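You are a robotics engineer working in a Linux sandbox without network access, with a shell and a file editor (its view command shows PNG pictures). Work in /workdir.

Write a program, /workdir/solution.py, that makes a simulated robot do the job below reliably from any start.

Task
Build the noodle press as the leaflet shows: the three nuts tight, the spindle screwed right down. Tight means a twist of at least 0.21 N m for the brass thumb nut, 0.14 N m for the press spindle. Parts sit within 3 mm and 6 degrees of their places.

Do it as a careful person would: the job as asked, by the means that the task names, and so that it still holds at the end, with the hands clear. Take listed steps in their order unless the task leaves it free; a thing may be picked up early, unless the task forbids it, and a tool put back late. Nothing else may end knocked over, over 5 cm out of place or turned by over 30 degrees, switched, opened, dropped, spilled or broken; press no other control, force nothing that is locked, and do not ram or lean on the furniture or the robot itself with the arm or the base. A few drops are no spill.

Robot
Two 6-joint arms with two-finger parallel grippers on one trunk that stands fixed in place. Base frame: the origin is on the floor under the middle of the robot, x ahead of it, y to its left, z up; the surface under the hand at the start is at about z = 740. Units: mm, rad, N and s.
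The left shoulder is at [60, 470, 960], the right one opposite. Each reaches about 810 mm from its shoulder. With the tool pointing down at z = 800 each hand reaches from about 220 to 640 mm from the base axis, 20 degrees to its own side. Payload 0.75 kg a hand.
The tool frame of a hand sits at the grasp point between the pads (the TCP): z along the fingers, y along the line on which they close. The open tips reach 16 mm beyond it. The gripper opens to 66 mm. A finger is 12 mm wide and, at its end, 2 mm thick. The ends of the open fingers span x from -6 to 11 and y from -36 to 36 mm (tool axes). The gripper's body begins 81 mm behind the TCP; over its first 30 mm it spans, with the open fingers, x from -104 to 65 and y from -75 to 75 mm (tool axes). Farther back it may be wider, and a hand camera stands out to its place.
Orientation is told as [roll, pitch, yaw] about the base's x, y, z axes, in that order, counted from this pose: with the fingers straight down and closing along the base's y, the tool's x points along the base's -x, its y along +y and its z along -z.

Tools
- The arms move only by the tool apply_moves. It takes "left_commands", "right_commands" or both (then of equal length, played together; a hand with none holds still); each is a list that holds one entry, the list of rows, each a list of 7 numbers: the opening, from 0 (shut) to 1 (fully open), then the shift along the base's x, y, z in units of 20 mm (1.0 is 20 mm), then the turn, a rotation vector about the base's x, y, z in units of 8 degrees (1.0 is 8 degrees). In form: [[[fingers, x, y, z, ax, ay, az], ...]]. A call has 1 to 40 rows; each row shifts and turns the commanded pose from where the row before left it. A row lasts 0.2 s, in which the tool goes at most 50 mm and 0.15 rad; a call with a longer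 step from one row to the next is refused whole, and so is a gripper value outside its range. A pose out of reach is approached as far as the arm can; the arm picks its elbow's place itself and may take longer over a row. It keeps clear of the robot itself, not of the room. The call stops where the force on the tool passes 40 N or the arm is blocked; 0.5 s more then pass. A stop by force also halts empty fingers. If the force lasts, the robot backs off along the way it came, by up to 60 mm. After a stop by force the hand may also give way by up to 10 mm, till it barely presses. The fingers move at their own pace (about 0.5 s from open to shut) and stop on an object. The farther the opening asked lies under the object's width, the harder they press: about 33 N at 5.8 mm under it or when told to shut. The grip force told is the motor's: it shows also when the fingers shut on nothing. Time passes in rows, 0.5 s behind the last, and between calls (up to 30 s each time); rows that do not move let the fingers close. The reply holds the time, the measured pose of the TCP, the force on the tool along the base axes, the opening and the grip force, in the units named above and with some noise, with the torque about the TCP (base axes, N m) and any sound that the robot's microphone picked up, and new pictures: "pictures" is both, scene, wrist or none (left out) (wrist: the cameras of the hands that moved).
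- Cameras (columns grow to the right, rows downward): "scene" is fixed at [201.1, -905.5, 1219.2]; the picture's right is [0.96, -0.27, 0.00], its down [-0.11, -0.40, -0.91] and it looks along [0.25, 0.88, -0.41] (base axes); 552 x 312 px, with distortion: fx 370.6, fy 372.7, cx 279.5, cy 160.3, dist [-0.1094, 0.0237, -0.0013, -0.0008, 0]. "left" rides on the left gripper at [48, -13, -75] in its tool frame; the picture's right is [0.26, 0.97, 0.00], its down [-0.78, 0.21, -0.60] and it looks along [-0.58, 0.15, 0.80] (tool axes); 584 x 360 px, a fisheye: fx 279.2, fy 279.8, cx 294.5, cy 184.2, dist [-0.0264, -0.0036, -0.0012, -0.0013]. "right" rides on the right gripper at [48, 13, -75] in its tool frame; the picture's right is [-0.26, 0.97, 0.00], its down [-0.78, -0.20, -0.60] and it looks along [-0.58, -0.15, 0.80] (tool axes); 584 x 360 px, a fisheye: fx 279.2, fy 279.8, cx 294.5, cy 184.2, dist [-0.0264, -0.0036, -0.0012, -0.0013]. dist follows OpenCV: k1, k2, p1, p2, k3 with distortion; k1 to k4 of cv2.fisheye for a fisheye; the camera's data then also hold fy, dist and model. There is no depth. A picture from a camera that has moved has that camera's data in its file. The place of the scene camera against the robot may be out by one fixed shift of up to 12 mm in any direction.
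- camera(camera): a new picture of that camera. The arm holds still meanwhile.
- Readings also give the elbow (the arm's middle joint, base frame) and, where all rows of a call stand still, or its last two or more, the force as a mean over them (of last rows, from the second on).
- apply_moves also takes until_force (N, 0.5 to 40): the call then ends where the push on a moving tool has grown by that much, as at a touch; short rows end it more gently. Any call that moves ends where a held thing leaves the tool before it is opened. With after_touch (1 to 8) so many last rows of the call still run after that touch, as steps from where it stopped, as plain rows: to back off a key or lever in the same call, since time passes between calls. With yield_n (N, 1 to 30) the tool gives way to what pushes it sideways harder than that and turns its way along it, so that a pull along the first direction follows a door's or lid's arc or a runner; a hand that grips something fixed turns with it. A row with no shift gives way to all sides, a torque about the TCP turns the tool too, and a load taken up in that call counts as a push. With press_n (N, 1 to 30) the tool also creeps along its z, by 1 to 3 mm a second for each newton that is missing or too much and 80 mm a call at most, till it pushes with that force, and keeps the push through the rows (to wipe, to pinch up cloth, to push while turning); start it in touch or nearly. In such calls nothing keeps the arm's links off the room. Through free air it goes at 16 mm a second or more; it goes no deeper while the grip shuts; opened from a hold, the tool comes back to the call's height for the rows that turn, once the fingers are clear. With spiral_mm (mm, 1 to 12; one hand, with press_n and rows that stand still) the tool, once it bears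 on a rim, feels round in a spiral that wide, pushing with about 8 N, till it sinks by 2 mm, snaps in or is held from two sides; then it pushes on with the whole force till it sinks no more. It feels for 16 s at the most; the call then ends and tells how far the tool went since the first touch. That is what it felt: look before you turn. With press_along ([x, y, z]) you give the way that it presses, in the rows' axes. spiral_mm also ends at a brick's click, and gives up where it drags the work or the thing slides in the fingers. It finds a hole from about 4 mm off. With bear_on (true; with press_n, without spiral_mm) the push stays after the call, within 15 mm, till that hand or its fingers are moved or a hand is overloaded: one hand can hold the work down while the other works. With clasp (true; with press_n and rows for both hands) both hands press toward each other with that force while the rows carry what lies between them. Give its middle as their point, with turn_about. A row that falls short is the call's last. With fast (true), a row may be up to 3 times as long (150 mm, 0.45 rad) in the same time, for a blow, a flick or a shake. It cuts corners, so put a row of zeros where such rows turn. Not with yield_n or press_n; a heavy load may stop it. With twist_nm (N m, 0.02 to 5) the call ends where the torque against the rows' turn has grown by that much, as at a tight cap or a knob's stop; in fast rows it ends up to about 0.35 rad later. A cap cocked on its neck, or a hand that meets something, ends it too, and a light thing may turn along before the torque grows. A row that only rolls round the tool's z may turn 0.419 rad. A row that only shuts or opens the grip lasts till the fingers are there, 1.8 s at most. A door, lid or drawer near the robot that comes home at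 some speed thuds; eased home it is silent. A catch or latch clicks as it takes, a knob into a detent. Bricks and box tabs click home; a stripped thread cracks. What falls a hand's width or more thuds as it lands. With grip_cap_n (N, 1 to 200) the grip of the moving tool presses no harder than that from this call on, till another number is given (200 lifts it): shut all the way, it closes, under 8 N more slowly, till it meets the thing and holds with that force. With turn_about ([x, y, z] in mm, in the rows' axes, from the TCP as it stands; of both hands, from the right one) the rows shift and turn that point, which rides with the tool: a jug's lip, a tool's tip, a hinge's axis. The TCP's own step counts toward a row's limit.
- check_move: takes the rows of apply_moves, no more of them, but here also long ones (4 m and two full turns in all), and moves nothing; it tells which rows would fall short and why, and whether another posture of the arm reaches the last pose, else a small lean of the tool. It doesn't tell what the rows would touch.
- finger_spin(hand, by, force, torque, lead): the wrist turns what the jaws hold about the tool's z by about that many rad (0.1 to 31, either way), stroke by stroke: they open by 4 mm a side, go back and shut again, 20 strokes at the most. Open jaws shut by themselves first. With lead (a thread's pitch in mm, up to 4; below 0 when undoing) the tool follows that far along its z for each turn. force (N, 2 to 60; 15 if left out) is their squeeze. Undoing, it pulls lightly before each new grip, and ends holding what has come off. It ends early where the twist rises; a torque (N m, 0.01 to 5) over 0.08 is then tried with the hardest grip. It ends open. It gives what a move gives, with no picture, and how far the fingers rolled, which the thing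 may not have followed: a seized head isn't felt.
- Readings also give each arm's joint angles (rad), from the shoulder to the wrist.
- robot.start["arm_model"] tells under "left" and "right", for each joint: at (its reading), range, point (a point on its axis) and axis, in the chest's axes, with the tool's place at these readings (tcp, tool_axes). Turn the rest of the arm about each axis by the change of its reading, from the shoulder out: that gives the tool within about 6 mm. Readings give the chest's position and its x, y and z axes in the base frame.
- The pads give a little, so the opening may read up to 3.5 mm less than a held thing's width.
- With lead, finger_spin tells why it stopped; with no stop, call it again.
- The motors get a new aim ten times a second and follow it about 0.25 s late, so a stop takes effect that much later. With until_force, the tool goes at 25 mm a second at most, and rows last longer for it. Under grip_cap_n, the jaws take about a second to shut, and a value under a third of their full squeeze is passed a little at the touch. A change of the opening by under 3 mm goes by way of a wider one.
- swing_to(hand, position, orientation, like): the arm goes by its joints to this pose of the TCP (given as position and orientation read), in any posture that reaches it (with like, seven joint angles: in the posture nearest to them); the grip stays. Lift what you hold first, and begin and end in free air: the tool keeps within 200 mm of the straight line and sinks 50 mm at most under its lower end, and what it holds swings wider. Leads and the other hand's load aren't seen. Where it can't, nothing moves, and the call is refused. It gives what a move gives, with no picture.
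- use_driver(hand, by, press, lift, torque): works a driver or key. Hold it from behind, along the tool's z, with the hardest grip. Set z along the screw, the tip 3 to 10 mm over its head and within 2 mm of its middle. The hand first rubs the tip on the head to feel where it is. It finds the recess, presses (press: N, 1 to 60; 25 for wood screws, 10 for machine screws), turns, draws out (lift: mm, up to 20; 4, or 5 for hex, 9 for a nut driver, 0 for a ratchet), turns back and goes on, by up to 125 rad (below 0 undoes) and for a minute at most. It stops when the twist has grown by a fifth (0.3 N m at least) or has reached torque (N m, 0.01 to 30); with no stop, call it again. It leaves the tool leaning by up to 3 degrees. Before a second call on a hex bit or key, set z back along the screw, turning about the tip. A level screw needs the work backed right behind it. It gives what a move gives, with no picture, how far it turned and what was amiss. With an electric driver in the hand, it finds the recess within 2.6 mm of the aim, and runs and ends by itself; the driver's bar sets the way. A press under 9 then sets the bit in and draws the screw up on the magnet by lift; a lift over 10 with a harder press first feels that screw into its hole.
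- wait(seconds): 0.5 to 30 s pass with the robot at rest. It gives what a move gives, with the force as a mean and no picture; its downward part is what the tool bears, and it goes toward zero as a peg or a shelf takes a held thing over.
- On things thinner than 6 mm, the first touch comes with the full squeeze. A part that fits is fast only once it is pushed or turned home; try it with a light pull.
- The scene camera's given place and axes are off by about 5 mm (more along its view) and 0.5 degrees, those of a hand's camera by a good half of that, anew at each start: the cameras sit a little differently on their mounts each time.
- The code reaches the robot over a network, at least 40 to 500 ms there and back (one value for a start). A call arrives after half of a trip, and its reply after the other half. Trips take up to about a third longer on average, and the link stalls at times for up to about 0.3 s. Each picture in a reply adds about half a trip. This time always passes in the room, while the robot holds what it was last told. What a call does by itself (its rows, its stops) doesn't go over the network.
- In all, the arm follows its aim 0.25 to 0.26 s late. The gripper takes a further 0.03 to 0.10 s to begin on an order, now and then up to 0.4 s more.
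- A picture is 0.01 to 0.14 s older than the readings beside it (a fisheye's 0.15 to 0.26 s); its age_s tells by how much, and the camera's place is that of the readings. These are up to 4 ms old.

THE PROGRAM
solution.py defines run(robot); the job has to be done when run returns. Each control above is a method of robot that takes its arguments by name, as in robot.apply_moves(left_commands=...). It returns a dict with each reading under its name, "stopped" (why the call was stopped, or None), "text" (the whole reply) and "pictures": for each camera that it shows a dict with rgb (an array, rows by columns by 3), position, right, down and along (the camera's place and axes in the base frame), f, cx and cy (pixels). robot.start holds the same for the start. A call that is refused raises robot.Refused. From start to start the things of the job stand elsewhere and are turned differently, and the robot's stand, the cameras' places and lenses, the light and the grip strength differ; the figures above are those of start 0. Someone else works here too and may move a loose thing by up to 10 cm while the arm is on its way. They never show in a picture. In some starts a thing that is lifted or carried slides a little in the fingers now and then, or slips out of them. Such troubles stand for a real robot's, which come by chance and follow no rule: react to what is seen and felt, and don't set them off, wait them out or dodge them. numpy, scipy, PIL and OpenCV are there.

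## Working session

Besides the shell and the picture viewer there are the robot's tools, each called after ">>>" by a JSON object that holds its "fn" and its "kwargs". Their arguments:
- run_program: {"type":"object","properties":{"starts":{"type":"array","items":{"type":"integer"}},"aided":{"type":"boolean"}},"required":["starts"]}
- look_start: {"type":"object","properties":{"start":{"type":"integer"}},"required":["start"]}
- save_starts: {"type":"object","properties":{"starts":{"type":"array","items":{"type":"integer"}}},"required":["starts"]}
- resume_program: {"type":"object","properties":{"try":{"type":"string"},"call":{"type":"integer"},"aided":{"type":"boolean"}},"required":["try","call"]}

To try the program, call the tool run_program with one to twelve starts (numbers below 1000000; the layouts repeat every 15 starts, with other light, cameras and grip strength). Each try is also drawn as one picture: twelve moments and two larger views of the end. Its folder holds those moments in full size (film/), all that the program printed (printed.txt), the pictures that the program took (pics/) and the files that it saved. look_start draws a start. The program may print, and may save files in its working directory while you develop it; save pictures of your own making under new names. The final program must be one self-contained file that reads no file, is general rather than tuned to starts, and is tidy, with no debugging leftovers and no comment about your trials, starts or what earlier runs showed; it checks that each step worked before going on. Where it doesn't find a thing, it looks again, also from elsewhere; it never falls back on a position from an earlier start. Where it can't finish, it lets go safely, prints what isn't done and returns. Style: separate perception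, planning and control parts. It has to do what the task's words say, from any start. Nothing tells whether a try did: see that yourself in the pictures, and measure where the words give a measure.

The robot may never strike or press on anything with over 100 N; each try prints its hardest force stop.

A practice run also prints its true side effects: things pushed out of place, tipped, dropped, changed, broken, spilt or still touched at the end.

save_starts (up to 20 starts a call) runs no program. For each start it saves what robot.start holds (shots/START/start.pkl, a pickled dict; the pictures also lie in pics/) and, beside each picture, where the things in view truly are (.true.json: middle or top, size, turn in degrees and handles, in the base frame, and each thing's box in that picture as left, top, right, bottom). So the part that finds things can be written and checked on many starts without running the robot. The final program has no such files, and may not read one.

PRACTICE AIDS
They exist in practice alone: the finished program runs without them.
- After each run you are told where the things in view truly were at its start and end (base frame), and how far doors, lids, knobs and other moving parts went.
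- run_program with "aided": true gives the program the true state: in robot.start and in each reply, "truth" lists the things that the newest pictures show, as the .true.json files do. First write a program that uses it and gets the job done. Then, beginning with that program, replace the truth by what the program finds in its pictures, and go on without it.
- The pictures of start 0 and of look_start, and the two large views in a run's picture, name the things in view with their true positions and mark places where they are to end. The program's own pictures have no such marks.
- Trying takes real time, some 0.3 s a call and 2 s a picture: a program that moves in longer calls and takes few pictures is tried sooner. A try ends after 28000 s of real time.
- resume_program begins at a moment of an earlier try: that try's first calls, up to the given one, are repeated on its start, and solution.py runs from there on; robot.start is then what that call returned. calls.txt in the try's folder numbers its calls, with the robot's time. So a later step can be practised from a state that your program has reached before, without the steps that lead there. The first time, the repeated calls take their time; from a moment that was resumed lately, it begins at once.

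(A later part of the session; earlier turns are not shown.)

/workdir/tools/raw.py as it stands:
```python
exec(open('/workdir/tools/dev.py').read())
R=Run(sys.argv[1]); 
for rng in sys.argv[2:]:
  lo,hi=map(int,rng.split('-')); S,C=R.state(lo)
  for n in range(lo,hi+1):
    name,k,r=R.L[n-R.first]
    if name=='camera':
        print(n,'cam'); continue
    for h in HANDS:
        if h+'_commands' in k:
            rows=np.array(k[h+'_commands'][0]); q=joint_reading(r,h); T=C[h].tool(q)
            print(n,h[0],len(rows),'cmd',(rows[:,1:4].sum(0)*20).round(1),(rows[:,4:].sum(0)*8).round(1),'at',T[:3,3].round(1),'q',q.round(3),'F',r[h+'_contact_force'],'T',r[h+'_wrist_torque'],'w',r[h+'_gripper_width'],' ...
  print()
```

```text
truly, at the end (base frame, mm): iron press foot middle [354.0, -92.0, 814.0], turned -171.0 degrees; catch dish middle [355.0, -90.0, 764.0], turned 39.0 degrees; long steel sleeve middle [409.0, -47.0, 783.0], turned -170.0 degrees; short black sleeve middle [289.0, -67.0, 843.0], turned 58.0 degrees; long steel sleeve middle [289.0, -67.0, 783.0], turned -116.0 degrees; short black sleeve middle [409.0, -47.0, 843.0], turned -16.0 degrees; long steel sleeve middle [365.0, -161.0, 783.0], turned -12.0 degrees; short black sleeve middle [365.0, -161.0, 843.0], turned -173.0 degrees; red cup holder middle [368.0, -81.0, 817.0], turned -51.0 degrees; brass noodle cup middle [355.0, -92.0, 818.0], turned -46.0 degrees; piston middle [355.0, -93.0, 828.0], turned 29.0 degrees; blue bridge middle [357.0, -109.0, 878.0], turned -171.0 degrees; brass thumb nut middle [409.0, -47.0, 883.0], turned 32.0 degrees; brass thumb nut middle [289.0, -67.0, 883.0], turned -30.0 degrees; brass thumb nut middle [366.0, -161.0, 883.0], turned -80.0 degrees; press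 spindle middle [355.0, -92.0, 894.0], turned -40.0 degrees
The right hand has set a long steel sleeve aside.
The right hand has set a long steel sleeve aside.
The right hand has set a short black sleeve aside.
The right hand has put a catch dish in its place.
The right hand has put a long steel sleeve in its place.
The right hand has put a long steel sleeve in its place.
The left hand has put a long steel sleeve in its place.
The left hand has put a red cup holder in its place.
The right hand has put a brass cup in its place.
The right hand has put a piston in its place.
The right hand has put a short black sleeve in its place.
The left hand has put a short black sleeve in its place.
The left hand has set a short black sleeve aside.
The right hand has put a short black sleeve in its place.
The right hand has put a blue bridge in its place.
The left hand has put a brass thumb nut in its place.
The left hand has put a brass thumb nut in its place.
The right hand has put a brass thumb nut in its place.
A brass thumb nut is home, tightened with 0.34 N m.
A brass thumb nut is home, tightened with 0.32 N m.
A brass thumb nut is home, tightened with 0.34 N m.
The right hand has put a press spindle in its place.
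A press spindle is home, tightened with 0.45 N m.
The noodle press is built.

start 133: the program ran to its end; ended at 1653 s after 721 calls; force stops 0; side effects: none; picture: runs/024_start133/film.png
truly, at the start (base frame, mm): iron press foot middle [485.0, -104.0, 814.0], turned -84.0 degrees; catch dish middle [417.0, -516.0, 760.0], turned -92.0 degrees; long steel sleeve middle [385.0, 347.0, 770.0], turned -60.0 degrees; short black sleeve middle [398.0, 249.0, 772.0], turned -22.0 degrees; long steel sleeve middle [333.0, 18.0, 770.0], turned -103.0 degrees; short black sleeve middle [290.0, -47.0, 762.0], turned -86.0 degrees; long steel sleeve middle [308.0, 282.0, 780.0], turned 104.0 degrees; short black sleeve middle [408.0, 287.0, 772.0], turned -26.0 degrees; red cup holder middle [536.0, 247.0, 754.0], turned 58.0 degrees; brass noodle cup middle [362.0, -274.0, 775.0], turned 48.0 degrees; piston middle [320.0, -161.0, 771.0], turned -108.0 degrees; blue bridge middle [636.0, -432.0, 760.0], turned -133.0 degrees; brass thumb nut middle [545.0, 114.0, 757.0], turned 53.0 degrees; brass thumb nut middle [525.0, 46.0, 757.0], turned 152.0 degrees; brass thumb nut middle [454.0, 90.0, 757.0], turned 77.0 degrees; press spindle middle [560.0, -264.0, 782.0], turned 98.0 degrees
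truly, at the end (base frame, mm): iron press foot middle [351.0, -114.0, 814.0], turned -173.0 degrees; catch dish middle [350.0, -115.0, 764.0], turned -28.0 degrees; long steel sleeve middle [407.0, -71.0, 783.0], turned 162.0 degrees; short black sleeve middle [407.0, -71.0, 843.0], turned -136.0 degrees; long steel sleeve middle [286.0, -87.0, 783.0], turned -88.0 degrees; short black sleeve middle [286.0, -87.0, 843.0], turned -80.0 degrees; long steel sleeve middle [359.0, -184.0, 783.0], turned 62.0 degrees; short black sleeve middle [359.0, -184.0, 843.0], turned -25.0 degrees; red cup holder middle [365.0, -104.0, 817.0], turned -53.0 degrees; brass noodle cup middle [351.0, -115.0, 818.0], turned 76.0 degrees; piston middle [351.0, -114.0, 828.0], turned -100.0 degrees; blue bridge middle [365.0, -103.0, 878.0], turned -53.0 degrees; brass thumb nut middle [407.0, -72.0, 883.0], turned -33.0 degrees; brass thumb nut middle [360.0, -183.0, 883.0], turned -37.0 degrees; brass thumb nut middle [287.0, -87.0, 883.0], turned 42.0 degrees; press spindle middle [351.0, -114.0, 894.0], turned 128.0 degrees
The right hand has set a piston aside.
The right hand has set a short black sleeve aside.
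The right hand has set a long steel sleeve aside.
The right hand has put a catch dish in its place.
The right hand has put a long steel sleeve in its place.
The left hand has put a long steel sleeve in its place.
The left hand has set a long steel sleeve aside.
The right hand has put a long steel sleeve in its place.
The left hand has put a red cup holder in its place.
The right hand has put a brass cup in its place.
The right hand has put a piston in its place.
The right hand has put a short black sleeve in its place.
The left hand has put a short black sleeve in its place.
The left hand has set a short black sleeve aside.
The right hand has put a short black sleeve in its place.
The right hand has put a blue bridge in its place.
The left hand has put a brass thumb nut in its place.
The left hand has put a brass thumb nut in its place.
The left hand has set a brass thumb nut aside.
The right hand has put a brass thumb nut in its place.
A brass thumb nut is home, tightened with 0.34 N m.
A brass thumb nut is home, tightened with 0.38 N m.
A brass thumb nut is home, tightened with 0.34 N m.
The right hand has put a press spindle in its place.
A press spindle is home, tightened with 0.32 N m.
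The noodle press is built.

start 134: the program ran to its end; ended at 1571 s after 749 calls; force stops 0; side effects: none; picture: runs/024_start134/film.png
truly, at the start (base frame, mm): iron press foot middle [493.0, -99.0, 814.0], turned 89.0 degrees; catch dish middle [359.0, -420.0, 761.0], turned 103.0 degrees; long steel sleeve middle [628.0, 170.0, 770.0], turned 26.0 degrees; short black sleeve middle [423.0, 325.0, 762.0], turned 149.0 degrees; long steel sleeve middle [358.0, -36.0, 770.0], turned 15.0 degrees; short black sleeve middle [302.0, -23.0, 762.0], turned -110.0 degrees; long steel sleeve middle [299.0, 175.0, 780.0], turned -67.0 degrees; short black sleeve middle [490.0, 55.0, 772.0], turned -121.0 degrees; red cup holder middle [530.0, 217.0, 754.0], turned -90.0 degrees; brass noodle cup middle [338.0, -254.0, 775.0], turned -5.0 degrees; piston middle [320.0, 38.0, 781.0], turned 168.0 degrees; blue bridge middle [517.0, -452.0, 762.0], turned -83.0 degrees; brass thumb nut middle [599.0, 115.0, 757.0], turned -81.0 degrees; brass thumb nut middle [486.0, 111.0, 757.0], turned -1.0 degrees; brass thumb nut middle [443.0, 72.0, 757.0], turned -90.0 degrees; press spindle middle [473.0, -280.0, 782.0], turned 120.0 degrees
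truly, at the end (base frame, mm): iron press foot middle [368.0, -97.0, 814.0], turned 75.0 degrees; catch dish middle [369.0, -95.0, 764.0], turned 59.0 degrees; long steel sleeve middle [300.0, -79.0, 783.0], turned 1.0 degrees; short black sleeve middle [417.0, -47.0, 843.0], turned -126.0 degrees; long steel sleeve middle [386.0, -164.0, 783.0], turned -32.0 degrees; short black sleeve middle [386.0, -165.0, 843.0], turned -134.0 degrees; short black sleeve middle [300.0, -79.0, 843.0], turned -135.0 degrees; red cup holder middle [381.0, -84.0, 817.0], turned -45.0 degrees; brass noodle cup middle [368.0, -96.0, 818.0], turned -21.0 degrees; piston middle [368.0, -95.0, 828.0], turned 108.0 degrees; blue bridge middle [352.0, -92.0, 878.0], turned 75.0 degrees; brass thumb nut middle [386.0, -165.0, 883.0], turned 48.0 degrees; brass thumb nut middle [301.0, -79.0, 883.0], turned -32.0 degrees; brass thumb nut middle [418.0, -47.0, 883.0], turned -21.0 degrees; press spindle middle [368.0, -96.0, 894.0], turned 144.0 degrees; press parts board middle [455.0, -367.0, 756.0], turned -90.0 degrees
The right hand has set a long steel sleeve aside.
The right hand has set a short black sleeve aside.
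The right hand has put a catch dish in its place.
The right hand has put a long steel sleeve in its place.
The left hand has put a long steel sleeve in its place.
The left hand has put a long steel sleeve in its place.
The left hand has put a red cup holder in its place.
The right hand has put a brass cup in its place.
The right hand has put a piston in its place.
The right hand has put a short black sleeve in its place.
The left hand has put a short black sleeve in its place.
The left hand has put a short black sleeve in its place.
The right hand has put a blue bridge in its place.
The left hand has put a brass thumb nut in its place.
The left hand has put a brass thumb nut in its place.
The left hand has set a brass thumb nut aside.
The right hand has put a brass thumb nut in its place.
A brass thumb nut is home, tightened with 0.32 N m.
A brass thumb nut is home, tightened with 0.32 N m.
A brass thumb nut is home, tightened with 0.33 N m.
The right hand has put a press spindle in its place.
A press spindle is home, tightened with 0.36 N m.
The noodle press is built.
```

View /workdir/runs/024_start132/film.png

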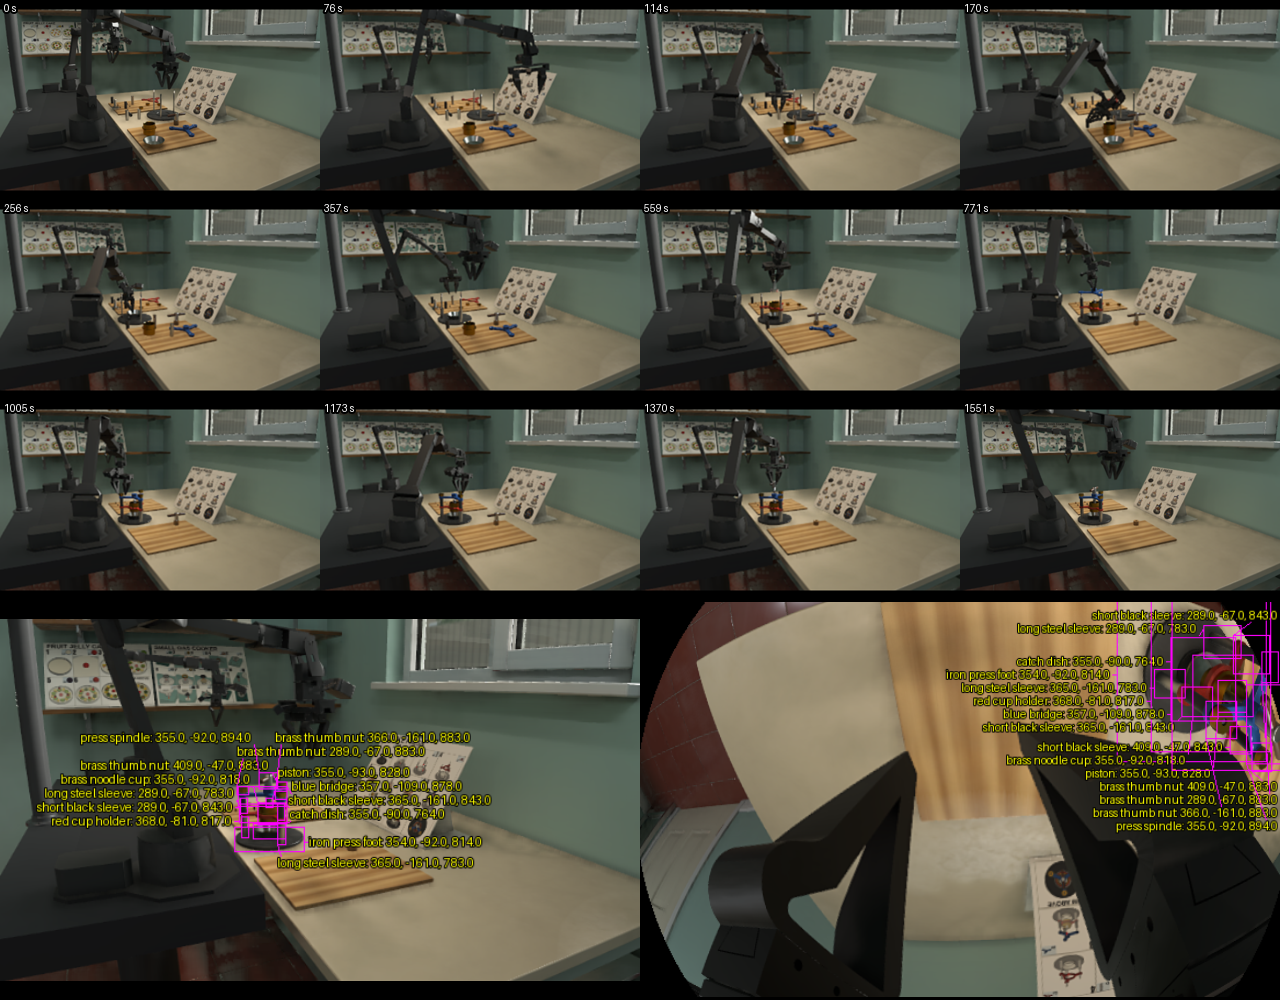

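```bash
cd /workdir; grep -n "SETBACK" runs/024_*/trace.txt | cut -c1-200; python tools/tr.py 024_start125 150-300 | cut -c1-200 | grep -v "track 0.[4-9]"
```

```text
runs/024_start120/trace.txt:386: 619 1472.0 !! SETBACK the left arm was led out of its reach
runs/024_start121/trace.txt:390: 621 1306.8 !! SETBACK the left arm was stopped in row 4 (left hand): the held thing left the tool; the commanded pose is now the measured one
runs/024_start124/trace.txt:38:  76  164.5 !! SETBACK the catch dish does not lie as it did
runs/024_start124/trace.txt:172: 252  543.7 !! SETBACK the fingers missed the brass cup
runs/024_start125/trace.txt:125: 198  477.1 !! SETBACK the red cup holder has swung too far in the fingers
runs/024_start125/trace.txt:128: 200  483.7 !! SETBACK the red cup holder has swung too far in the fingers
runs/024_start125/trace.txt:131: 202  489.4 !! SETBACK the red cup holder has swung too far in the fingers
runs/024_start125/trace.txt:134: 204  495.2 !! SETBACK the red cup holder has swung too far in the fingers
runs/024_start125/trace.txt:440: 649 1469.6 !! SETBACK the right arm was stopped in row 8 (right hand): the held thing left the tool; the commanded pose is now the measured one
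runs/024_start127/trace.txt:61: 100  228.2 !! SETBACK the catch dish does not sit in its place
runs/024_start127/trace.txt:190: 237  523.0 !! SETBACK a pose lies out of reach
151 361s seated 0.44 long (339.2,-230.3,785.2) t0.1 err(-3.8,0.7,2.2) t0 gap (-0.2,0.7,1.3)(0,-0.2,0)
151 361s state, cpu 63
151 361s CARRY left long (319.4,247.7,749.3) t89.6 err(-1.6,2.7,0.3) t90 lean 30>60 w18 to (306,-13,750) DOWN drop 0
158 383s close True w17.6 miss (0.9,-1.4,1.6)(-0.3,-0.2,-0.2)
160 392s held 0.63 long (305,-11.5,800.6) t1.5 err(-2,2.5,0.6) t179 slid (1.3,-0.4,1)(0.3,0.6,-0.6)
163 399s let go, miss (0.1,-1.5,5.6)(-0.7,0,0.1) w17.6
166 402s state, cpu 67
166 402s CARRY right long (307.4,-14.9,780.3) t0.0 err(-1.6,2.1,0.3) t180 lean 0>0 w18 to (416,-136,753) drop 20
173 422s close True w17.4 miss (-0.9,-1.3,-0.2)(0.1,-0.1,0.1)
174 427s enter
175 427s held 0.42 long (415.7,-135.6,931.9) t0.7 err(-2.3,1.4,0.9) t179 slid (-1.2,0,-2)(-0.2,0.1,0)
175 427s seat gap (0.9,0.3,-149.2)(0.3,-0.5,0) miss (-0.7,-0.8,-5.9)(-0.3,0.1,-0.1) w17.4
176 430s push, miss (-0.1,-0.4,-0.5)(-0.2,0.1,0.1)
177 432s wiggle, miss (-0.1,-0.3,4.7)(0.2,-0.2,0)
179 436s held 0.42 long (415.1,-136.7,909.2) t0.4 err(-2.9,1.3,0.2) t180 slid (0.1,0,0.1)(0,0.1,0)
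179 436s seat gap (0.8,1.1,-126.1)(0,0.1,0) miss (-0.7,-1.3,1.2)(0.1,-0.3,0) w17.4
179 436s entered
185 445s let go, miss (-0.2,0.3,3)(0.1,-0.1,0.2) w17.4
188 449s seated 0.29 long (415.9,-135.6,783.8) t0.2 err(-3.1,1.4,0.8) t180 gap (0.1,0.4,0.7)(0.1,-0.1,0)
188 449s state, cpu 69
188 449s CARRY left holder (513.9,207.4,754.1) t0.0 err(-2.6,-0.2,0.1) t0 lean 12>12 w10 to (569,157,750) DOWN drop 0
196 471s close True w10.8 miss (-1,1.4,-2.9)(0.1,0.2,0.1)
198 477s held 0.74 holder (565.5,162.8,773.5) t2.0 err(-1.6,1.9,1.5) t2 slid (0.3,0.5,-7)(-0.6,-1.1,0.5)
198 477s !! SETBACK the holder has swung too far in the fingers
198 477s RECOVER [569. 157. 750.]
200 483s held 0.73 holder (528.9,156,773) t0.7 err(-2.1,2.6,1) t1 slid (0.1,0.1,-0.1)(-0.2,0.3,0)
200 483s !! SETBACK the holder has swung too far in the fingers
200 483s RECOVER [529. 157. 750.]
202 489s held 0.74 holder (529.4,154.8,784.8) t0.6 err(-1.6,2.3,0.8) t1 slid (0,0,0)(0,-0.1,0)
202 489s !! SETBACK the holder has swung too far in the fingers
202 489s RECOVER [529. 157. 750.]
204 495s held 0.74 holder (527,158,777.5) t0.3 err(-1.9,2.3,1.5) t0 slid (0,0,0)(0,0,0)
204 495s !! SETBACK the holder has swung too far in the fingers
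204 495s RECOVER [529. 157. 750.]
205 497s stroke [('1.91', '0.02', 'w10.8', '(0,0,0)(0,0,0)')] {'until_force': 12}
205 497s stopped: stopped in row 8 (left hand): the force on the tool changed by as much as was asked; the commanded pose now lies on the row's line, as far along as the 
215 516s hint 0.00 holder (351.5,-162.3,803.2) t11.3 err(-181.5,-314.8,49.2) t0 gap (1.6,-0.2,-13.7)(10.4,-4.5,1.4)
215 516s state, cpu 83
215 516s CARRY left holder (531.3,155,754.1) t0.0 err(-1.7,2.5,0.1) t0 lean 24>24 w17 to (350,-161,813) drop 5
223 542s close True w17.6 miss (0.6,-1.7,4.9)(-0.3,-0.3,-0.5)
226 560s enter
227 560s held 0.74 holder (350.8,-159.2,905.6) t5.7 err(-1.9,2.4,2.6) t6 slid (-2,0,3.5)(1.1,-4.6,0.7)
227 560s seat gap (1.5,-1.3,-89.2)(-5,-3.2,-0.4) miss (0.6,1.8,1)(0.8,0.4,0.4) w17.6
230 566s held 0.71 holder (352.7,-159.6,896.3) t9.1 err(-0.9,2.7,3.3) t10 slid (-4.8,0,7)(-0.5,-8.9,0.5)
230 566s seat gap (-0.1,-0.9,-79.5)(-5.5,-7.2,0.6) miss (0.7,-0.2,-3.7)(0.3,0.2,0.3) w17.6
233 572s held 0.71 holder (352.2,-160,912.9) t1.3 err(-1.4,2.6,1.9) t1 slid (-0.5,0.1,0.3)(0,-1.4,-0.5)
233 572s seat gap (0,0.2,-96.2)(-0.4,-1.1,-0.4) miss (0.3,0,4)(0,-0.1,0.1) w17.6
237 582s push, miss (-1.5,-1.2,1.4)(-0.4,0,-0.3)
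238 584s wiggle, miss (-0.4,-1,4.7)(-0.5,-0.4,-0.2)
240 588s held 0.73 holder (351.8,-158.8,886.3) t0.7 err(-1.8,2.5,2.3) t1 slid (-0.8,0.2,0.7)(-0.5,-0.8,-0.2)
240 588s seat gap (0.4,-1,-69.4)(0.1,-0.6,0.2) miss (-0.1,0.8,1.8)(-0.3,-0.3,0) w17.6
240 588s entered
244 595s let go, miss (0,0.2,3.4)(-0.2,-0.1,-0.1) w17.6
247 597s seated 0.75 holder (352.7,-159.8,818.1) t0.6 err(-0.9,2.5,1.1) t0 gap (0.1,0.2,1.5)(0.2,0.7,0)
247 597s state, cpu 87
247 597s CARRY right cup (356.4,-352.4,775) t0.0 err(-2.6,-0.4,0) t0 lean 0>0 w55 to (353,-160,793) drop 5
255 623s close True w55.9 miss (-0.6,-0.3,0)(0,-0.3,0.3)
257 629s held 0.66 cup (351.4,-160.1,926.6) t0.9 err(-2.6,0.9,0.6) t1 slid (-1.2,-0.1,-0.8)(0,-1.1,0)
257 629s seat gap (-0.3,-1.3,-108)(-0.1,0.6,0) miss (-1.7,-0.5,-4.2)(-0.4,0,-0.1) w55.9
258 633s enter
259 633s held 0.67 cup (352.6,-162.2,862.7) t0.8 err(-3.4,0.8,-0.3) t1 slid (-0.3,-0.2,0.1)(0.2,-0.2,0)
259 633s seat gap (-2.3,0.9,-44)(-0.2,0.6,0) miss (1.1,-0.7,0.3)(0,-0.2,0.1) w55.9
260 636s push, miss (0,0.3,-0.8)(0.1,0.1,0.1)
262 639s held 0.65 cup (350.3,-161.1,837.5) t0.7 err(-2.7,0.9,-0.5) t1 slid (-0.1,0.1,0)(-0.1,-0.1,0)
262 639s seat gap (-0.2,-0.4,-19)(-0.6,0.3,0) miss (0.1,0.5,1.8)(0.3,-0.1,0.1) w55.9
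262 639s entered
264 644s let go, miss (-0.7,0.2,0.2)(0.2,0.1,0.1) w55.9
267 646s seated 0.66 cup (350.1,-161.5,820.2) t1.2 err(-2.9,0.5,2.2) t0 gap (-0.1,0.5,1.7)(1.1,0,-0.1)
267 646s state, cpu 91
267 646s CARRY right piston (405.5,-26.9,781) t0.0 err(-0.5,-4.9,0) t0 lean 0>0 w16 to (350,-161,796) drop 5
276 666s close True w14.7 miss (1,-0.1,0.5)(0,-0.2,0)
278 671s held 0.58 piston (351.3,-160.2,938.2) t0.5 err(-2.7,0.8,1.2) t0 slid (0.6,0.2,-1.8)(-0.3,-0.5,0)
278 671s seat gap (-1.2,-1.7,-110.9)(-0.5,0.3,0) miss (2.1,1.1,-0.6)(0,0.1,0) w14.7
279 674s enter
280 674s held 0.64 piston (349.3,-161.4,891.6) t1.0 err(-2.7,0.6,0.6) t1 slid (0,0.1,-0.1)(-0.6,-0.2,0)
280 674s seat gap (0.9,-0.4,-64.3)(-0.9,0,0) miss (-1.2,0.3,1.2)(0.3,0,0.1) w14.7
282 680s push, miss (0.5,-0.1,0.7)(0.1,0,-0.2)
284 682s held 0.69 piston (350.2,-162,866.1) t0.9 err(-2.8,1,1.1) t0 slid (0.3,0.1,0)(-0.4,0.5,0)
284 682s seat gap (0.1,0.3,-38.8)(-0.7,-0.3,0) miss (0,-0.3,1.8)(0.4,-0.3,-0.2) w14.7
284 682s entered
286 686s let go, miss (0.1,-0.2,1.2)(0,-0.2,0) w14.7
289 688s seated 0.55 piston (351,-161.9,826.4) t0.8 err(-2,1.1,-1.6) t0 gap (0.6,-0.3,-1)(0.5,0.2,0)
289 688s state, cpu 94
289 688s CARRY right short (566.2,-313.6,760) t0.0 err(-2.8,-0.6,-2) t0 lean 0>0 w18 to (296,-117,822) drop 0
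294 700s close True w17.4 miss (-1.4,0.5,1.1)(0.2,0.1,0.2)
295 707s enter
296 707s held 0.46 short (294.9,-117.7,930) t1.3 err(-3.1,0.3,3) t0 slid (-0.3,-0.1,-3.2)(0.4,-1.3,0)
296 707s seat gap (0.9,0.5,-85.9)(-0.7,1,0) miss (-0.8,-0.5,-1.8)(-0.1,-0.2,0.3) w17.4
300 717s push, miss (-0.9,0.5,0.7)(-0.1,0.1,0)
```

```bash
cd /workdir; f(){ python tools/tr.py $1 $2 | cut -c1-230 | grep -v "track 0.[4-9]\|known"; echo; }; f 024_start120 600-660; f 024_start121 575-660; f 024_start124 70-90;  f 024_start124 240-268
```

```text
603 1428s close True w20.7 miss (0.7,-0.2,0.6)(0.4,0.3,0.3)
604 1435s enter
605 1435s held 0.56 spindle (364.9,13.2,943.4) t1.0 err(3.9,5.2,1.4) t1 slid (2.2,0.5,-3)(-0.6,0.9,0.5)
605 1435s seat gap (2.8,1,-40.9)(-1.1,-0.4,0) miss (-0.7,-2,2.8)(1,-0.1,0) w20.7
609 1446s push, miss (-1,0,-1.4)(0,0,0.2)
610 1449s wiggle, miss (-0.6,0.2,4.8)(0.3,-0.1,0.3)
612 1453s held 0.56 spindle (366.8,13.8,911.7) t0.8 err(3.8,4.8,0.7) t0 slid (0.4,0.3,-0.1)(-0.3,0.5,0.1)
612 1453s seat gap (0.9,0.6,-9.2)(-0.4,-0.5,0) miss (-0.2,-0.9,1.2)(0.4,0.2,-0.2) w20.7
612 1453s entered
613 1455s wiggle, miss (-0.5,-0.3,7.1)(0.6,-0.1,-0.5)
614 1459s let go, miss (-1.2,-0.8,5.8)(0.5,-0.1,-0.4) w20.7
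617 1463s seated 0.63 spindle (366.9,14.2,904) t1.2 err(4.9,5.2,1) t0 gap (-0.9,-0.9,1.2)(-0.6,0.5,-0.2)
617 1463s state, cpu 96
617 1463s SCREW spindle (367.5,14.8,902.7) t0.4 err(5.5,5.8,-0.3) t0
619 1472s stopped: led out of its reach ['03'] {}
619 1472s !! SETBACK the left arm was led out of its reach
619 1472s RECOVER [367.2 14.4 814.4]
629 1492s state, cpu 98
629 1492s SCREW spindle (366.8,15.7,903) t0.0 err(4.8,6.7,0) t0
631 1502s screw 0.58 spindle (367.1,17.3,903) t0.3 err(5.1,8.3,0) t0 gap (0.2,0.1,9.4)(-0.4,-0.8,-179.9)
634 1509s close True w20.7 miss (1.5,0.5,-0.1)(0.1,0,-0.2)
636 1513s stroke [('-2.80', '0.05', 'w20.7', '(-2.3,0.5,4.4)(0.8,0.2,0.4)')] {'twist_nm': 0.145}
643 1528s close True w20.7 miss (-2,0.5,-0.9)(0,0,0)
645 1532s stroke [('-2.80', '0.06', 'w20.7', '(0.8,-1.5,4)(0.1,-0.3,0.8)')] {'twist_nm': 0.145}
650 1542s close True w20.7 miss (-0.1,-1,0)(0,0.5,-0.2)
652 1545s stroke [('-2.80', '0.05', 'w20.7', '(-1.3,0,5)(0.4,0,0.4)')] {'twist_nm': 0.145}
657 1555s close True w20.7 miss (0,-0.7,-0.5)(0.1,0.4,-0.4)
659 1558s stroke [('-2.80', '0.01', 'w20.7', '(-1.1,-0.4,1.7)(0.6,0.1,0.6)')] {'twist_nm': 0.145}

575 1219s close True w28.0 miss (0.6,-1.3,2.4)(0,0,0.1)
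577 1223s stroke [('-2.80', '0.07', 'w28.0', '(0.8,-0.9,4.4)(-0.5,-0.4,0.6)')] {'twist_nm': 0.19}
581 1231s close True w27.6 miss (-0.2,1.2,-0.8)(0.3,0.4,0.2)
583 1236s stroke [('-2.80', '0.05', 'w27.6', '(-1,0.2,0.5)(0.1,-0.2,0.5)')] {'twist_nm': 0.19}
590 1249s close True w28.0 miss (-0.3,0.4,-0.8)(0.2,0.2,-0.1)
592 1256s stroke [('-2.80', '0.09', 'w28.0', '(-0.7,0.2,0.9)(0.1,-0.1,0.4)')] {'twist_nm': 0.19}
596 1264s close True w27.2 miss (0.2,-1.8,2.4)(0.1,0,0)
598 1270s stroke [('-1.92', '-0.17', 'w27.6', '(0,0,0)(0,0,0)')] {'twist_nm': 0.19}
598 1270s stopped: stopped in row 25 (left hand): the torque grew by the amount asked ['-0.17'] {'twist_nm': 0.19}
606 1285s close True w28.0 miss (-0.1,-0.5,5.5)(-0.1,0,0)
621 1306s stopped: stopped in row 4 (left hand): the held thing left the tool ['0.00'] {}
621 1306s !! SETBACK the left arm was stopped in row 4 (left hand): the held thing left the tool
621 1306s RECOVER [380.9 -36.7 814.3]
632 1331s state, cpu 99
632 1331s SCREW nut (413.2,28.3,889.4) t0.1 err(-0.8,4.3,6.4) t0
635 1343s screw 0.57 nut (412.2,29.5,880.5) t0.4 err(-1.8,5.5,-2.5) t0 gap (0,0.1,-1.1)(0,0,0)
639 1351s close True w28.0 miss (0.3,1.1,3.3)(-0.1,-0.1,0.2)
641 1353s stroke [('2.21', '-0.21', 'w27.6', '(0,0,0)(0,0,0)')] {'twist_nm': 0.19}
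641 1353s stopped: stopped in row 3 (left hand): the torque grew by the amount asked ['-0.21'] {'twist_nm': 0.19}
649 1366s close True w28.0 miss (0.6,-1,5)(-0.2,-0.1,0.2)

71 152s pulled (-8.6,17.1,0) of (-16,24,0)
74 155s state, cpu 65
74 155s CARRY right dish (381.7,-416.6,760.1) t10.2 err(-5.3,13.4,0.1) t16 lean 18>27 w3 to (379,-34,751) drop 0
76 164s track 0.31 dish (379.5,-428.7,759.9) t9.0 err(-7.5,1.3,-0.1) t16
76 164s !! SETBACK the dish does not lie as it did
76 164s RECOVER [ 381.7 -416.6 760.1]
86 183s hint 0.28 dish (381.4,-33.3,761.4) t11.6 err(-5.6,396.7,1.4) t16 gap (2.1,2.5,-1.1)(11.7,1.5,-0.2)
86 183s state, cpu 70
86 183s CARRY right dish (384.2,-429.3,761.7) t16.4 err(-2.8,0.7,1.7) t16 lean 11>27 w3 to (379,-34,751) drop 0

241 525s track 0.34 cup (319,-224.7,774) t0.0 err(-1,3.3,-1) t0
250 541s close False w60.1 miss (0.3,-0.9,-0.2)(0.2,0,-0.2)
250 541s let go, miss (0.3,-0.9,-0.2)(0.2,0,-0.2) w60.1
252 543s !! SETBACK the fingers missed the cup
252 543s RECOVER [ 318.1 -215.8 775. ]
262 566s hint 0.08 cup (379.6,-32.4,811) t3.6 err(62.6,195.6,36) t0 gap (1.3,-4.3,-6.8)(-3.6,-0.4,0.2)
262 566s state, cpu 93
262 566s CARRY right cup (313.4,-228.7,775) t0.0 err(-3.6,-0.7,0) t0 lean 0>0 w55 to (379,-30,793) drop 5
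267 584s close True w55.8 miss (0.4,-1.1,-0.3)(-0.2,0,-0.1)
```

```bash
cd /workdir; f(){ python tools/tr.py $1 $2 | cut -c1-230 | grep -v "track 0.[4-9]\|known"; echo; }; f 024_start125 640-690; f 024_start127 75-115; f 024_start127 215-275; python tools/raw.py 024_start120 615-620 | cut -c1-700
```

```text
642 1448s screw 0.54 nut (414.9,-136.2,882.7) t0.4 err(-4.1,0.8,-0.3) t0 gap (-0.1,0.2,-1.3)(0,0,0)
642 1448s state, cpu 119
642 1448s CARRY right spindle (472.5,-392.8,782.1) t0.0 err(-1.5,-0.8,0.1) t0 lean 0>0 w22 to (350,-162,872) drop 0
648 1467s close True w20.9 miss (-0.2,-0.4,0.8)(0.1,0.2,0)
649 1469s stopped: stopped in row 8 (right hand): the held thing left the tool ['-0.10'] {}
649 1469s !! SETBACK the right arm was stopped in row 8 (right hand): the held thing left the tool
649 1469s RECOVER [ 472.5 -392.8 782.1]
659 1493s hint 0.07 spindle (350.3,-161.5,891) t2.6 err(-123.7,231.5,109) t0 gap (1.3,1.7,-13.1)(0.4,-2.9,86.1)
659 1493s state, cpu 124
659 1493s CARRY right spindle (470.9,-393.6,782) t0.0 err(-3.1,-0.6,0) t0 lean 12>12 w22 to (350,-162,872) drop 0
664 1511s close True w20.9 miss (-1.4,0.6,0.3)(0,-0.4,0.2)
665 1517s enter
666 1517s held 0.74 spindle (349.7,-160.3,937.8) t1.4 err(-2.3,1.7,-0.2) t1 slid (-0.4,0.7,-1.6)(-0.9,0.4,0.1)
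666 1517s seat gap (1.6,-2.1,-34.5)(-0.5,-1.3,0) miss (-0.3,1,-2.9)(0.1,0.4,0.2) w20.9
670 1527s push, miss (-0.1,-0.7,0.8)(0,-0.1,-0.1)
672 1530s held 0.75 spindle (350.1,-161.6,913.3) t0.8 err(-2.9,1.4,0.3) t2 slid (0.5,0.5,-0.3)(-0.5,0.2,-0.1)
672 1530s seat gap (0.7,-0.5,-10.1)(-0.5,-0.3,0) miss (0.3,1,1.6)(0.2,0,0) w20.9
672 1530s entered
673 1532s let go, miss (0.1,0.3,2.7)(0.1,0,0) w20.9
676 1535s seated 0.64 spindle (351,-161.6,902.3) t2.0 err(-2,1.4,-0.7) t0 gap (-0.9,1.4,-0.7)(1.3,1.4,0)
676 1535s state, cpu 126
676 1535s SCREW spindle (351.1,-162.3,903) t0.2 err(-1.9,0.7,0) t0
678 1539s screw 0.64 spindle (351.1,-162,903.6) t0.5 err(-1.9,1,0.6) t0 gap (-0.2,0.1,9)(-0.1,0.3,0.1)
683 1551s close True w20.9 miss (-1.2,-0.9,1.6)(0.1,0.1,-0.1)
685 1555s stroke [('-2.80', '0.07', 'w20.9', '(-0.7,0.7,6.7)(-0.7,0.4,1)')] {'twist_nm': 0.145}
689 1562s close True w20.9 miss (-0.3,1.4,1.7)(0.4,0,0.2)

79 186s close True w3.1 miss (-0.7,-1,-0.7)(-0.2,0,-0.1)
82 196s held 0.68 dish (402,-75.9,917.8) t1.4 err(-3,-4.9,0.8) t2 slid (-0.6,0.2,-0.3)(0.2,0.4,-0.1)
82 196s seat gap (-0.5,4.4,-153.5)(1.1,0.1,0) miss (0.5,-3.7,0)(-0.7,-0.1,-0.4) w3.1
83 201s enter
84 201s held 0.67 dish (400.8,-71.7,782.6) t0.5 err(-3.2,-4.7,0.6) t1 slid (0,0.1,-0.1)(0,0.1,0)
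84 201s seat gap (-0.2,-0.5,-18.1)(0.3,-0.5,0) miss (-0.6,0,0.3)(0,0,-0.1) w3.1
87 208s push, miss (0.1,0.4,0.2)(0.1,0.1,-0.2)
89 210s held 0.66 dish (402.4,-71.3,767.2) t0.7 err(-3.6,-5.3,0.2) t0 slid (0,0,-0.1)(0,-0.1,0)
89 210s seat gap (-2.1,-1,-2.9)(-0.5,0.2,0) miss (2,1,3.9)(0.4,-0.4,-0.3) w3.1
91 213s held 0.66 dish (400.2,-71.2,781.8) t0.1 err(-3.8,-5.2,0.8) t1 slid (0,-0.1,0.2)(0,0.1,0)
91 213s seat gap (0.5,-0.8,-17.4)(-0.1,-0.4,0) miss (-0.3,0.8,-0.4)(0.1,0.3,0.3) w3.1
95 222s push, miss (0.2,0.4,1)(0.2,0,-0.2)
97 224s held 0.65 dish (400.3,-72.7,765.1) t0.8 err(-3.7,-4.7,0.1) t0 slid (-0.1,-0.2,0.1)(0.2,-0.1,0)
97 224s seat gap (0.2,0.7,-0.1)(0,0.7,0) miss (0.7,0,2.1)(0.2,-0.3,-0.3) w3.1
97 224s entered
97 224s let go, miss (0.7,0,2.1)(0.2,-0.3,-0.3) w3.1
100 228s seated 0.65 dish (399.5,-71.8,766.5) t0.8 err(-4.5,-3.8,2.5) t0 gap (-2.8,-0.2,2.2)(0.1,-0.2,0)
100 228s !! SETBACK the dish does not sit in its place
100 228s RECOVER [402.2 -72.3 815.1]
110 250s state, cpu 49
110 250s CARRY left long (349.1,61,769.7) t0.0 err(-1.9,-3,-0.3) t0 lean 12>12 w18 to (380,-5,753) drop 15

217 485s push, miss (-0.1,0.6,-1.4)(-0.2,0,0.2)
218 487s wiggle, miss (1.2,0.3,8.5)(-0.7,-0.6,0)
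220 491s held 0.73 holder (400.2,-68.4,891.8) t1.8 err(-4.8,-1.9,2.8) t3 slid (-0.2,0,0.7)(0.6,0.4,0.3)
220 491s seat gap (-0.6,-1,-74.1)(0.9,1.6,-0.3) miss (1.9,2.1,6.3)(-1.1,-0.7,0.3) w10.6
220 491s wiggle, miss (1.9,2.1,6.3)(-1.1,-0.7,0.3)
222 495s held 0.73 holder (400.1,-68.9,893.4) t2.9 err(-4.9,-2.4,2.4) t4 slid (-0.1,0,0.8)(0.9,1,0.3)
222 495s seat gap (-0.7,-0.7,-75.7)(0.9,2.8,-0.5) miss (1.7,1.8,8.6)(-1,-0.5,0.3) w10.6
222 495s wiggle, miss (1.7,1.8,8.6)(-1,-0.5,0.3)
224 499s held 0.71 holder (399.4,-69.3,891.7) t9.8 err(-5.6,-1.7,3.7) t11 slid (0,-0.2,2.1)(2.4,6.1,1.3)
224 499s seat gap (-0.5,-0.4,-74)(3,9.3,-0.2) miss (0.8,1.7,8.9)(-1,-0.7,-0.1) w10.6
226 502s held 0.70 holder (400.4,-70.9,909) t10.5 err(-4.9,-2.5,4) t11 slid (0.6,0,0.3)(0.6,1.4,-0.7)
226 502s seat gap (-0.9,1.2,-91.7)(3.2,9.9,-1.3) miss (1.4,0.3,2.5)(-0.5,-0.2,0) w10.6
229 508s held 0.74 holder (400.8,-70.3,913.8) t0.7 err(-4.9,-1.6,1.8) t1 slid (0.1,0.1,0.1)(0,0.1,-0.3)
229 508s seat gap (-0.5,0.8,-96.4)(0.4,0,-0.2) miss (0.5,-0.3,3.9)(-0.4,-0.2,0) w10.6
233 517s push, miss (1.5,0.1,2.1)(0,-0.2,0.2)
235 520s held 0.73 holder (400.6,-69,886.1) t6.0 err(-5.4,-1.4,3.1) t6 slid (0.6,0,0.5)(0,5.6,0)
235 520s seat gap (-0.6,0.1,-68.4)(4.3,4,-0.4) miss (-0.9,-0.9,0.3)(-0.5,0.1,0) w10.3
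237 523s held 0.72 holder (400.5,-68.9,909.6) t6.2 err(-5.5,-1.4,3.6) t7 slid (0.1,0.1,0.3)(0,0.6,-0.1)
237 523s seat gap (-0.8,-0.3,-92.3)(4.3,4.2,-0.5) miss (-1,-0.7,0.2)(0,0.3,0) w10.3
237 523s !! SETBACK a pose lies out of reach
237 523s RECOVER [400.8 -70.2 815.2]
240 533s held 0.72 holder (575.9,282.3,783) t0.7 err(-2.1,-2.3,1) t1 slid (-0.1,-0.2,-0.5)(0.5,0.7,0)
243 540s let go, miss (1.4,-0.8,4.5)(-0.3,-0.3,-0.2) w10.3
254 566s state, cpu 64
254 566s CARRY left holder (579.5,284.6,753.6) t0.0 err(-1.5,-3,-0.4) t0 lean 24>24 w10 to (400,-70,813) drop 15
260 578s close True w11.0 miss (1.5,0.3,5.2)(-0.1,-0.5,-0.1)
261 585s enter
262 585s held 0.74 holder (398.5,-66,902.4) t1.3 err(-4.6,-1.7,2.4) t1 slid (-0.4,-0.6,0.4)(0.3,-0.5,-1.6)
262 585s seat gap (1.4,-3.7,-84.7)(-0.8,-1.1,-1.3) miss (-1.5,2.7,-6.6)(0.7,0.6,-0.3) w11.0
266 595s push, miss (0.2,0.2,-2.1)(0.2,0,-0.1)
267 597s wiggle, miss (0.4,0.2,5.7)(-0.3,-0.3,0.1)
269 601s held 0.75 holder (399.6,-68.7,890) t0.4 err(-5,-2,2) t1 slid (-0.3,0,0.3)(0.2,-0.2,0.5)
269 601s seat gap (0.2,-1.1,-72)(0,0.6,0.2) miss (0.1,0.3,4.2)(-0.3,-0.2,0.1) w11.0
269 601s entered
272 606s let go, miss (0,-0.1,5.3)(-0.6,-0.1,0.1) w11.0
275 609s seated 0.78 holder (399.4,-70.4,818.1) t0.7 err(-5.1,-2.7,1.1) t0 gap (-0.3,-0.7,0.2)(0,0.6,-0.1)
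275 609s state, cpu 66
275 609s CARRY right cup (472.8,-232,774.9) t0.0 err(-3.2,-6,-0.1) t0 lean 0>0 w55 to (400,-70,794) drop 5

615 r 1 cmd [0. 0. 0.] [0. 0. 0.] at [369.7  16.2 931.5] q [ 1.02  0.69  0.97 -0.12  1.33  0.46] F [-0.1, -1.0, 0.2] T [-0.04, 0.07, 0.0] w 31.8 
616 r 7 cmd [-0.   2.  42.6] [-0.   0.   0.2] at [370.   18.7 974.4] q [ 1.02  0.7   0.81 -0.11  1.48  0.44] F [-2.8, -3.8, -2.4] T [0.04, -0.02, -0.04] w 31.8 
617 cam
618 r 17 cmd [ -57.6 -432.    50.8] [ -2.9  13.1 -28.6] at [ 334.  -420.1 1037.4] q [ 0.16 -0.27  1.95  0.    1.51  0.08] F [2.8, 0.5, 1.7] T [-0.06, -0.05, -0.05] w 31.8 
619 l 24 cmd [  31.1 -409.6  -52.1] [-3.8  4.2 47.5] at [ 387.    36.7 1018. ] q [0.94 0.91 0.24 0.02 1.99 1.5 ] F [-0.7, 0.8, -0.7] T [0.06, 0.0, -0.03] w 38.5 
620 l 1 cmd [0. 0. 0.] [0. 0. 0.] at [ 387.4   36.1 1019. ] q [0.94 0.91 0.23 0.02 1.98 1.5 ] F [0.2, 0.6, -0.3] T [0.02, 0.07, -0.04] w 48.5 
```

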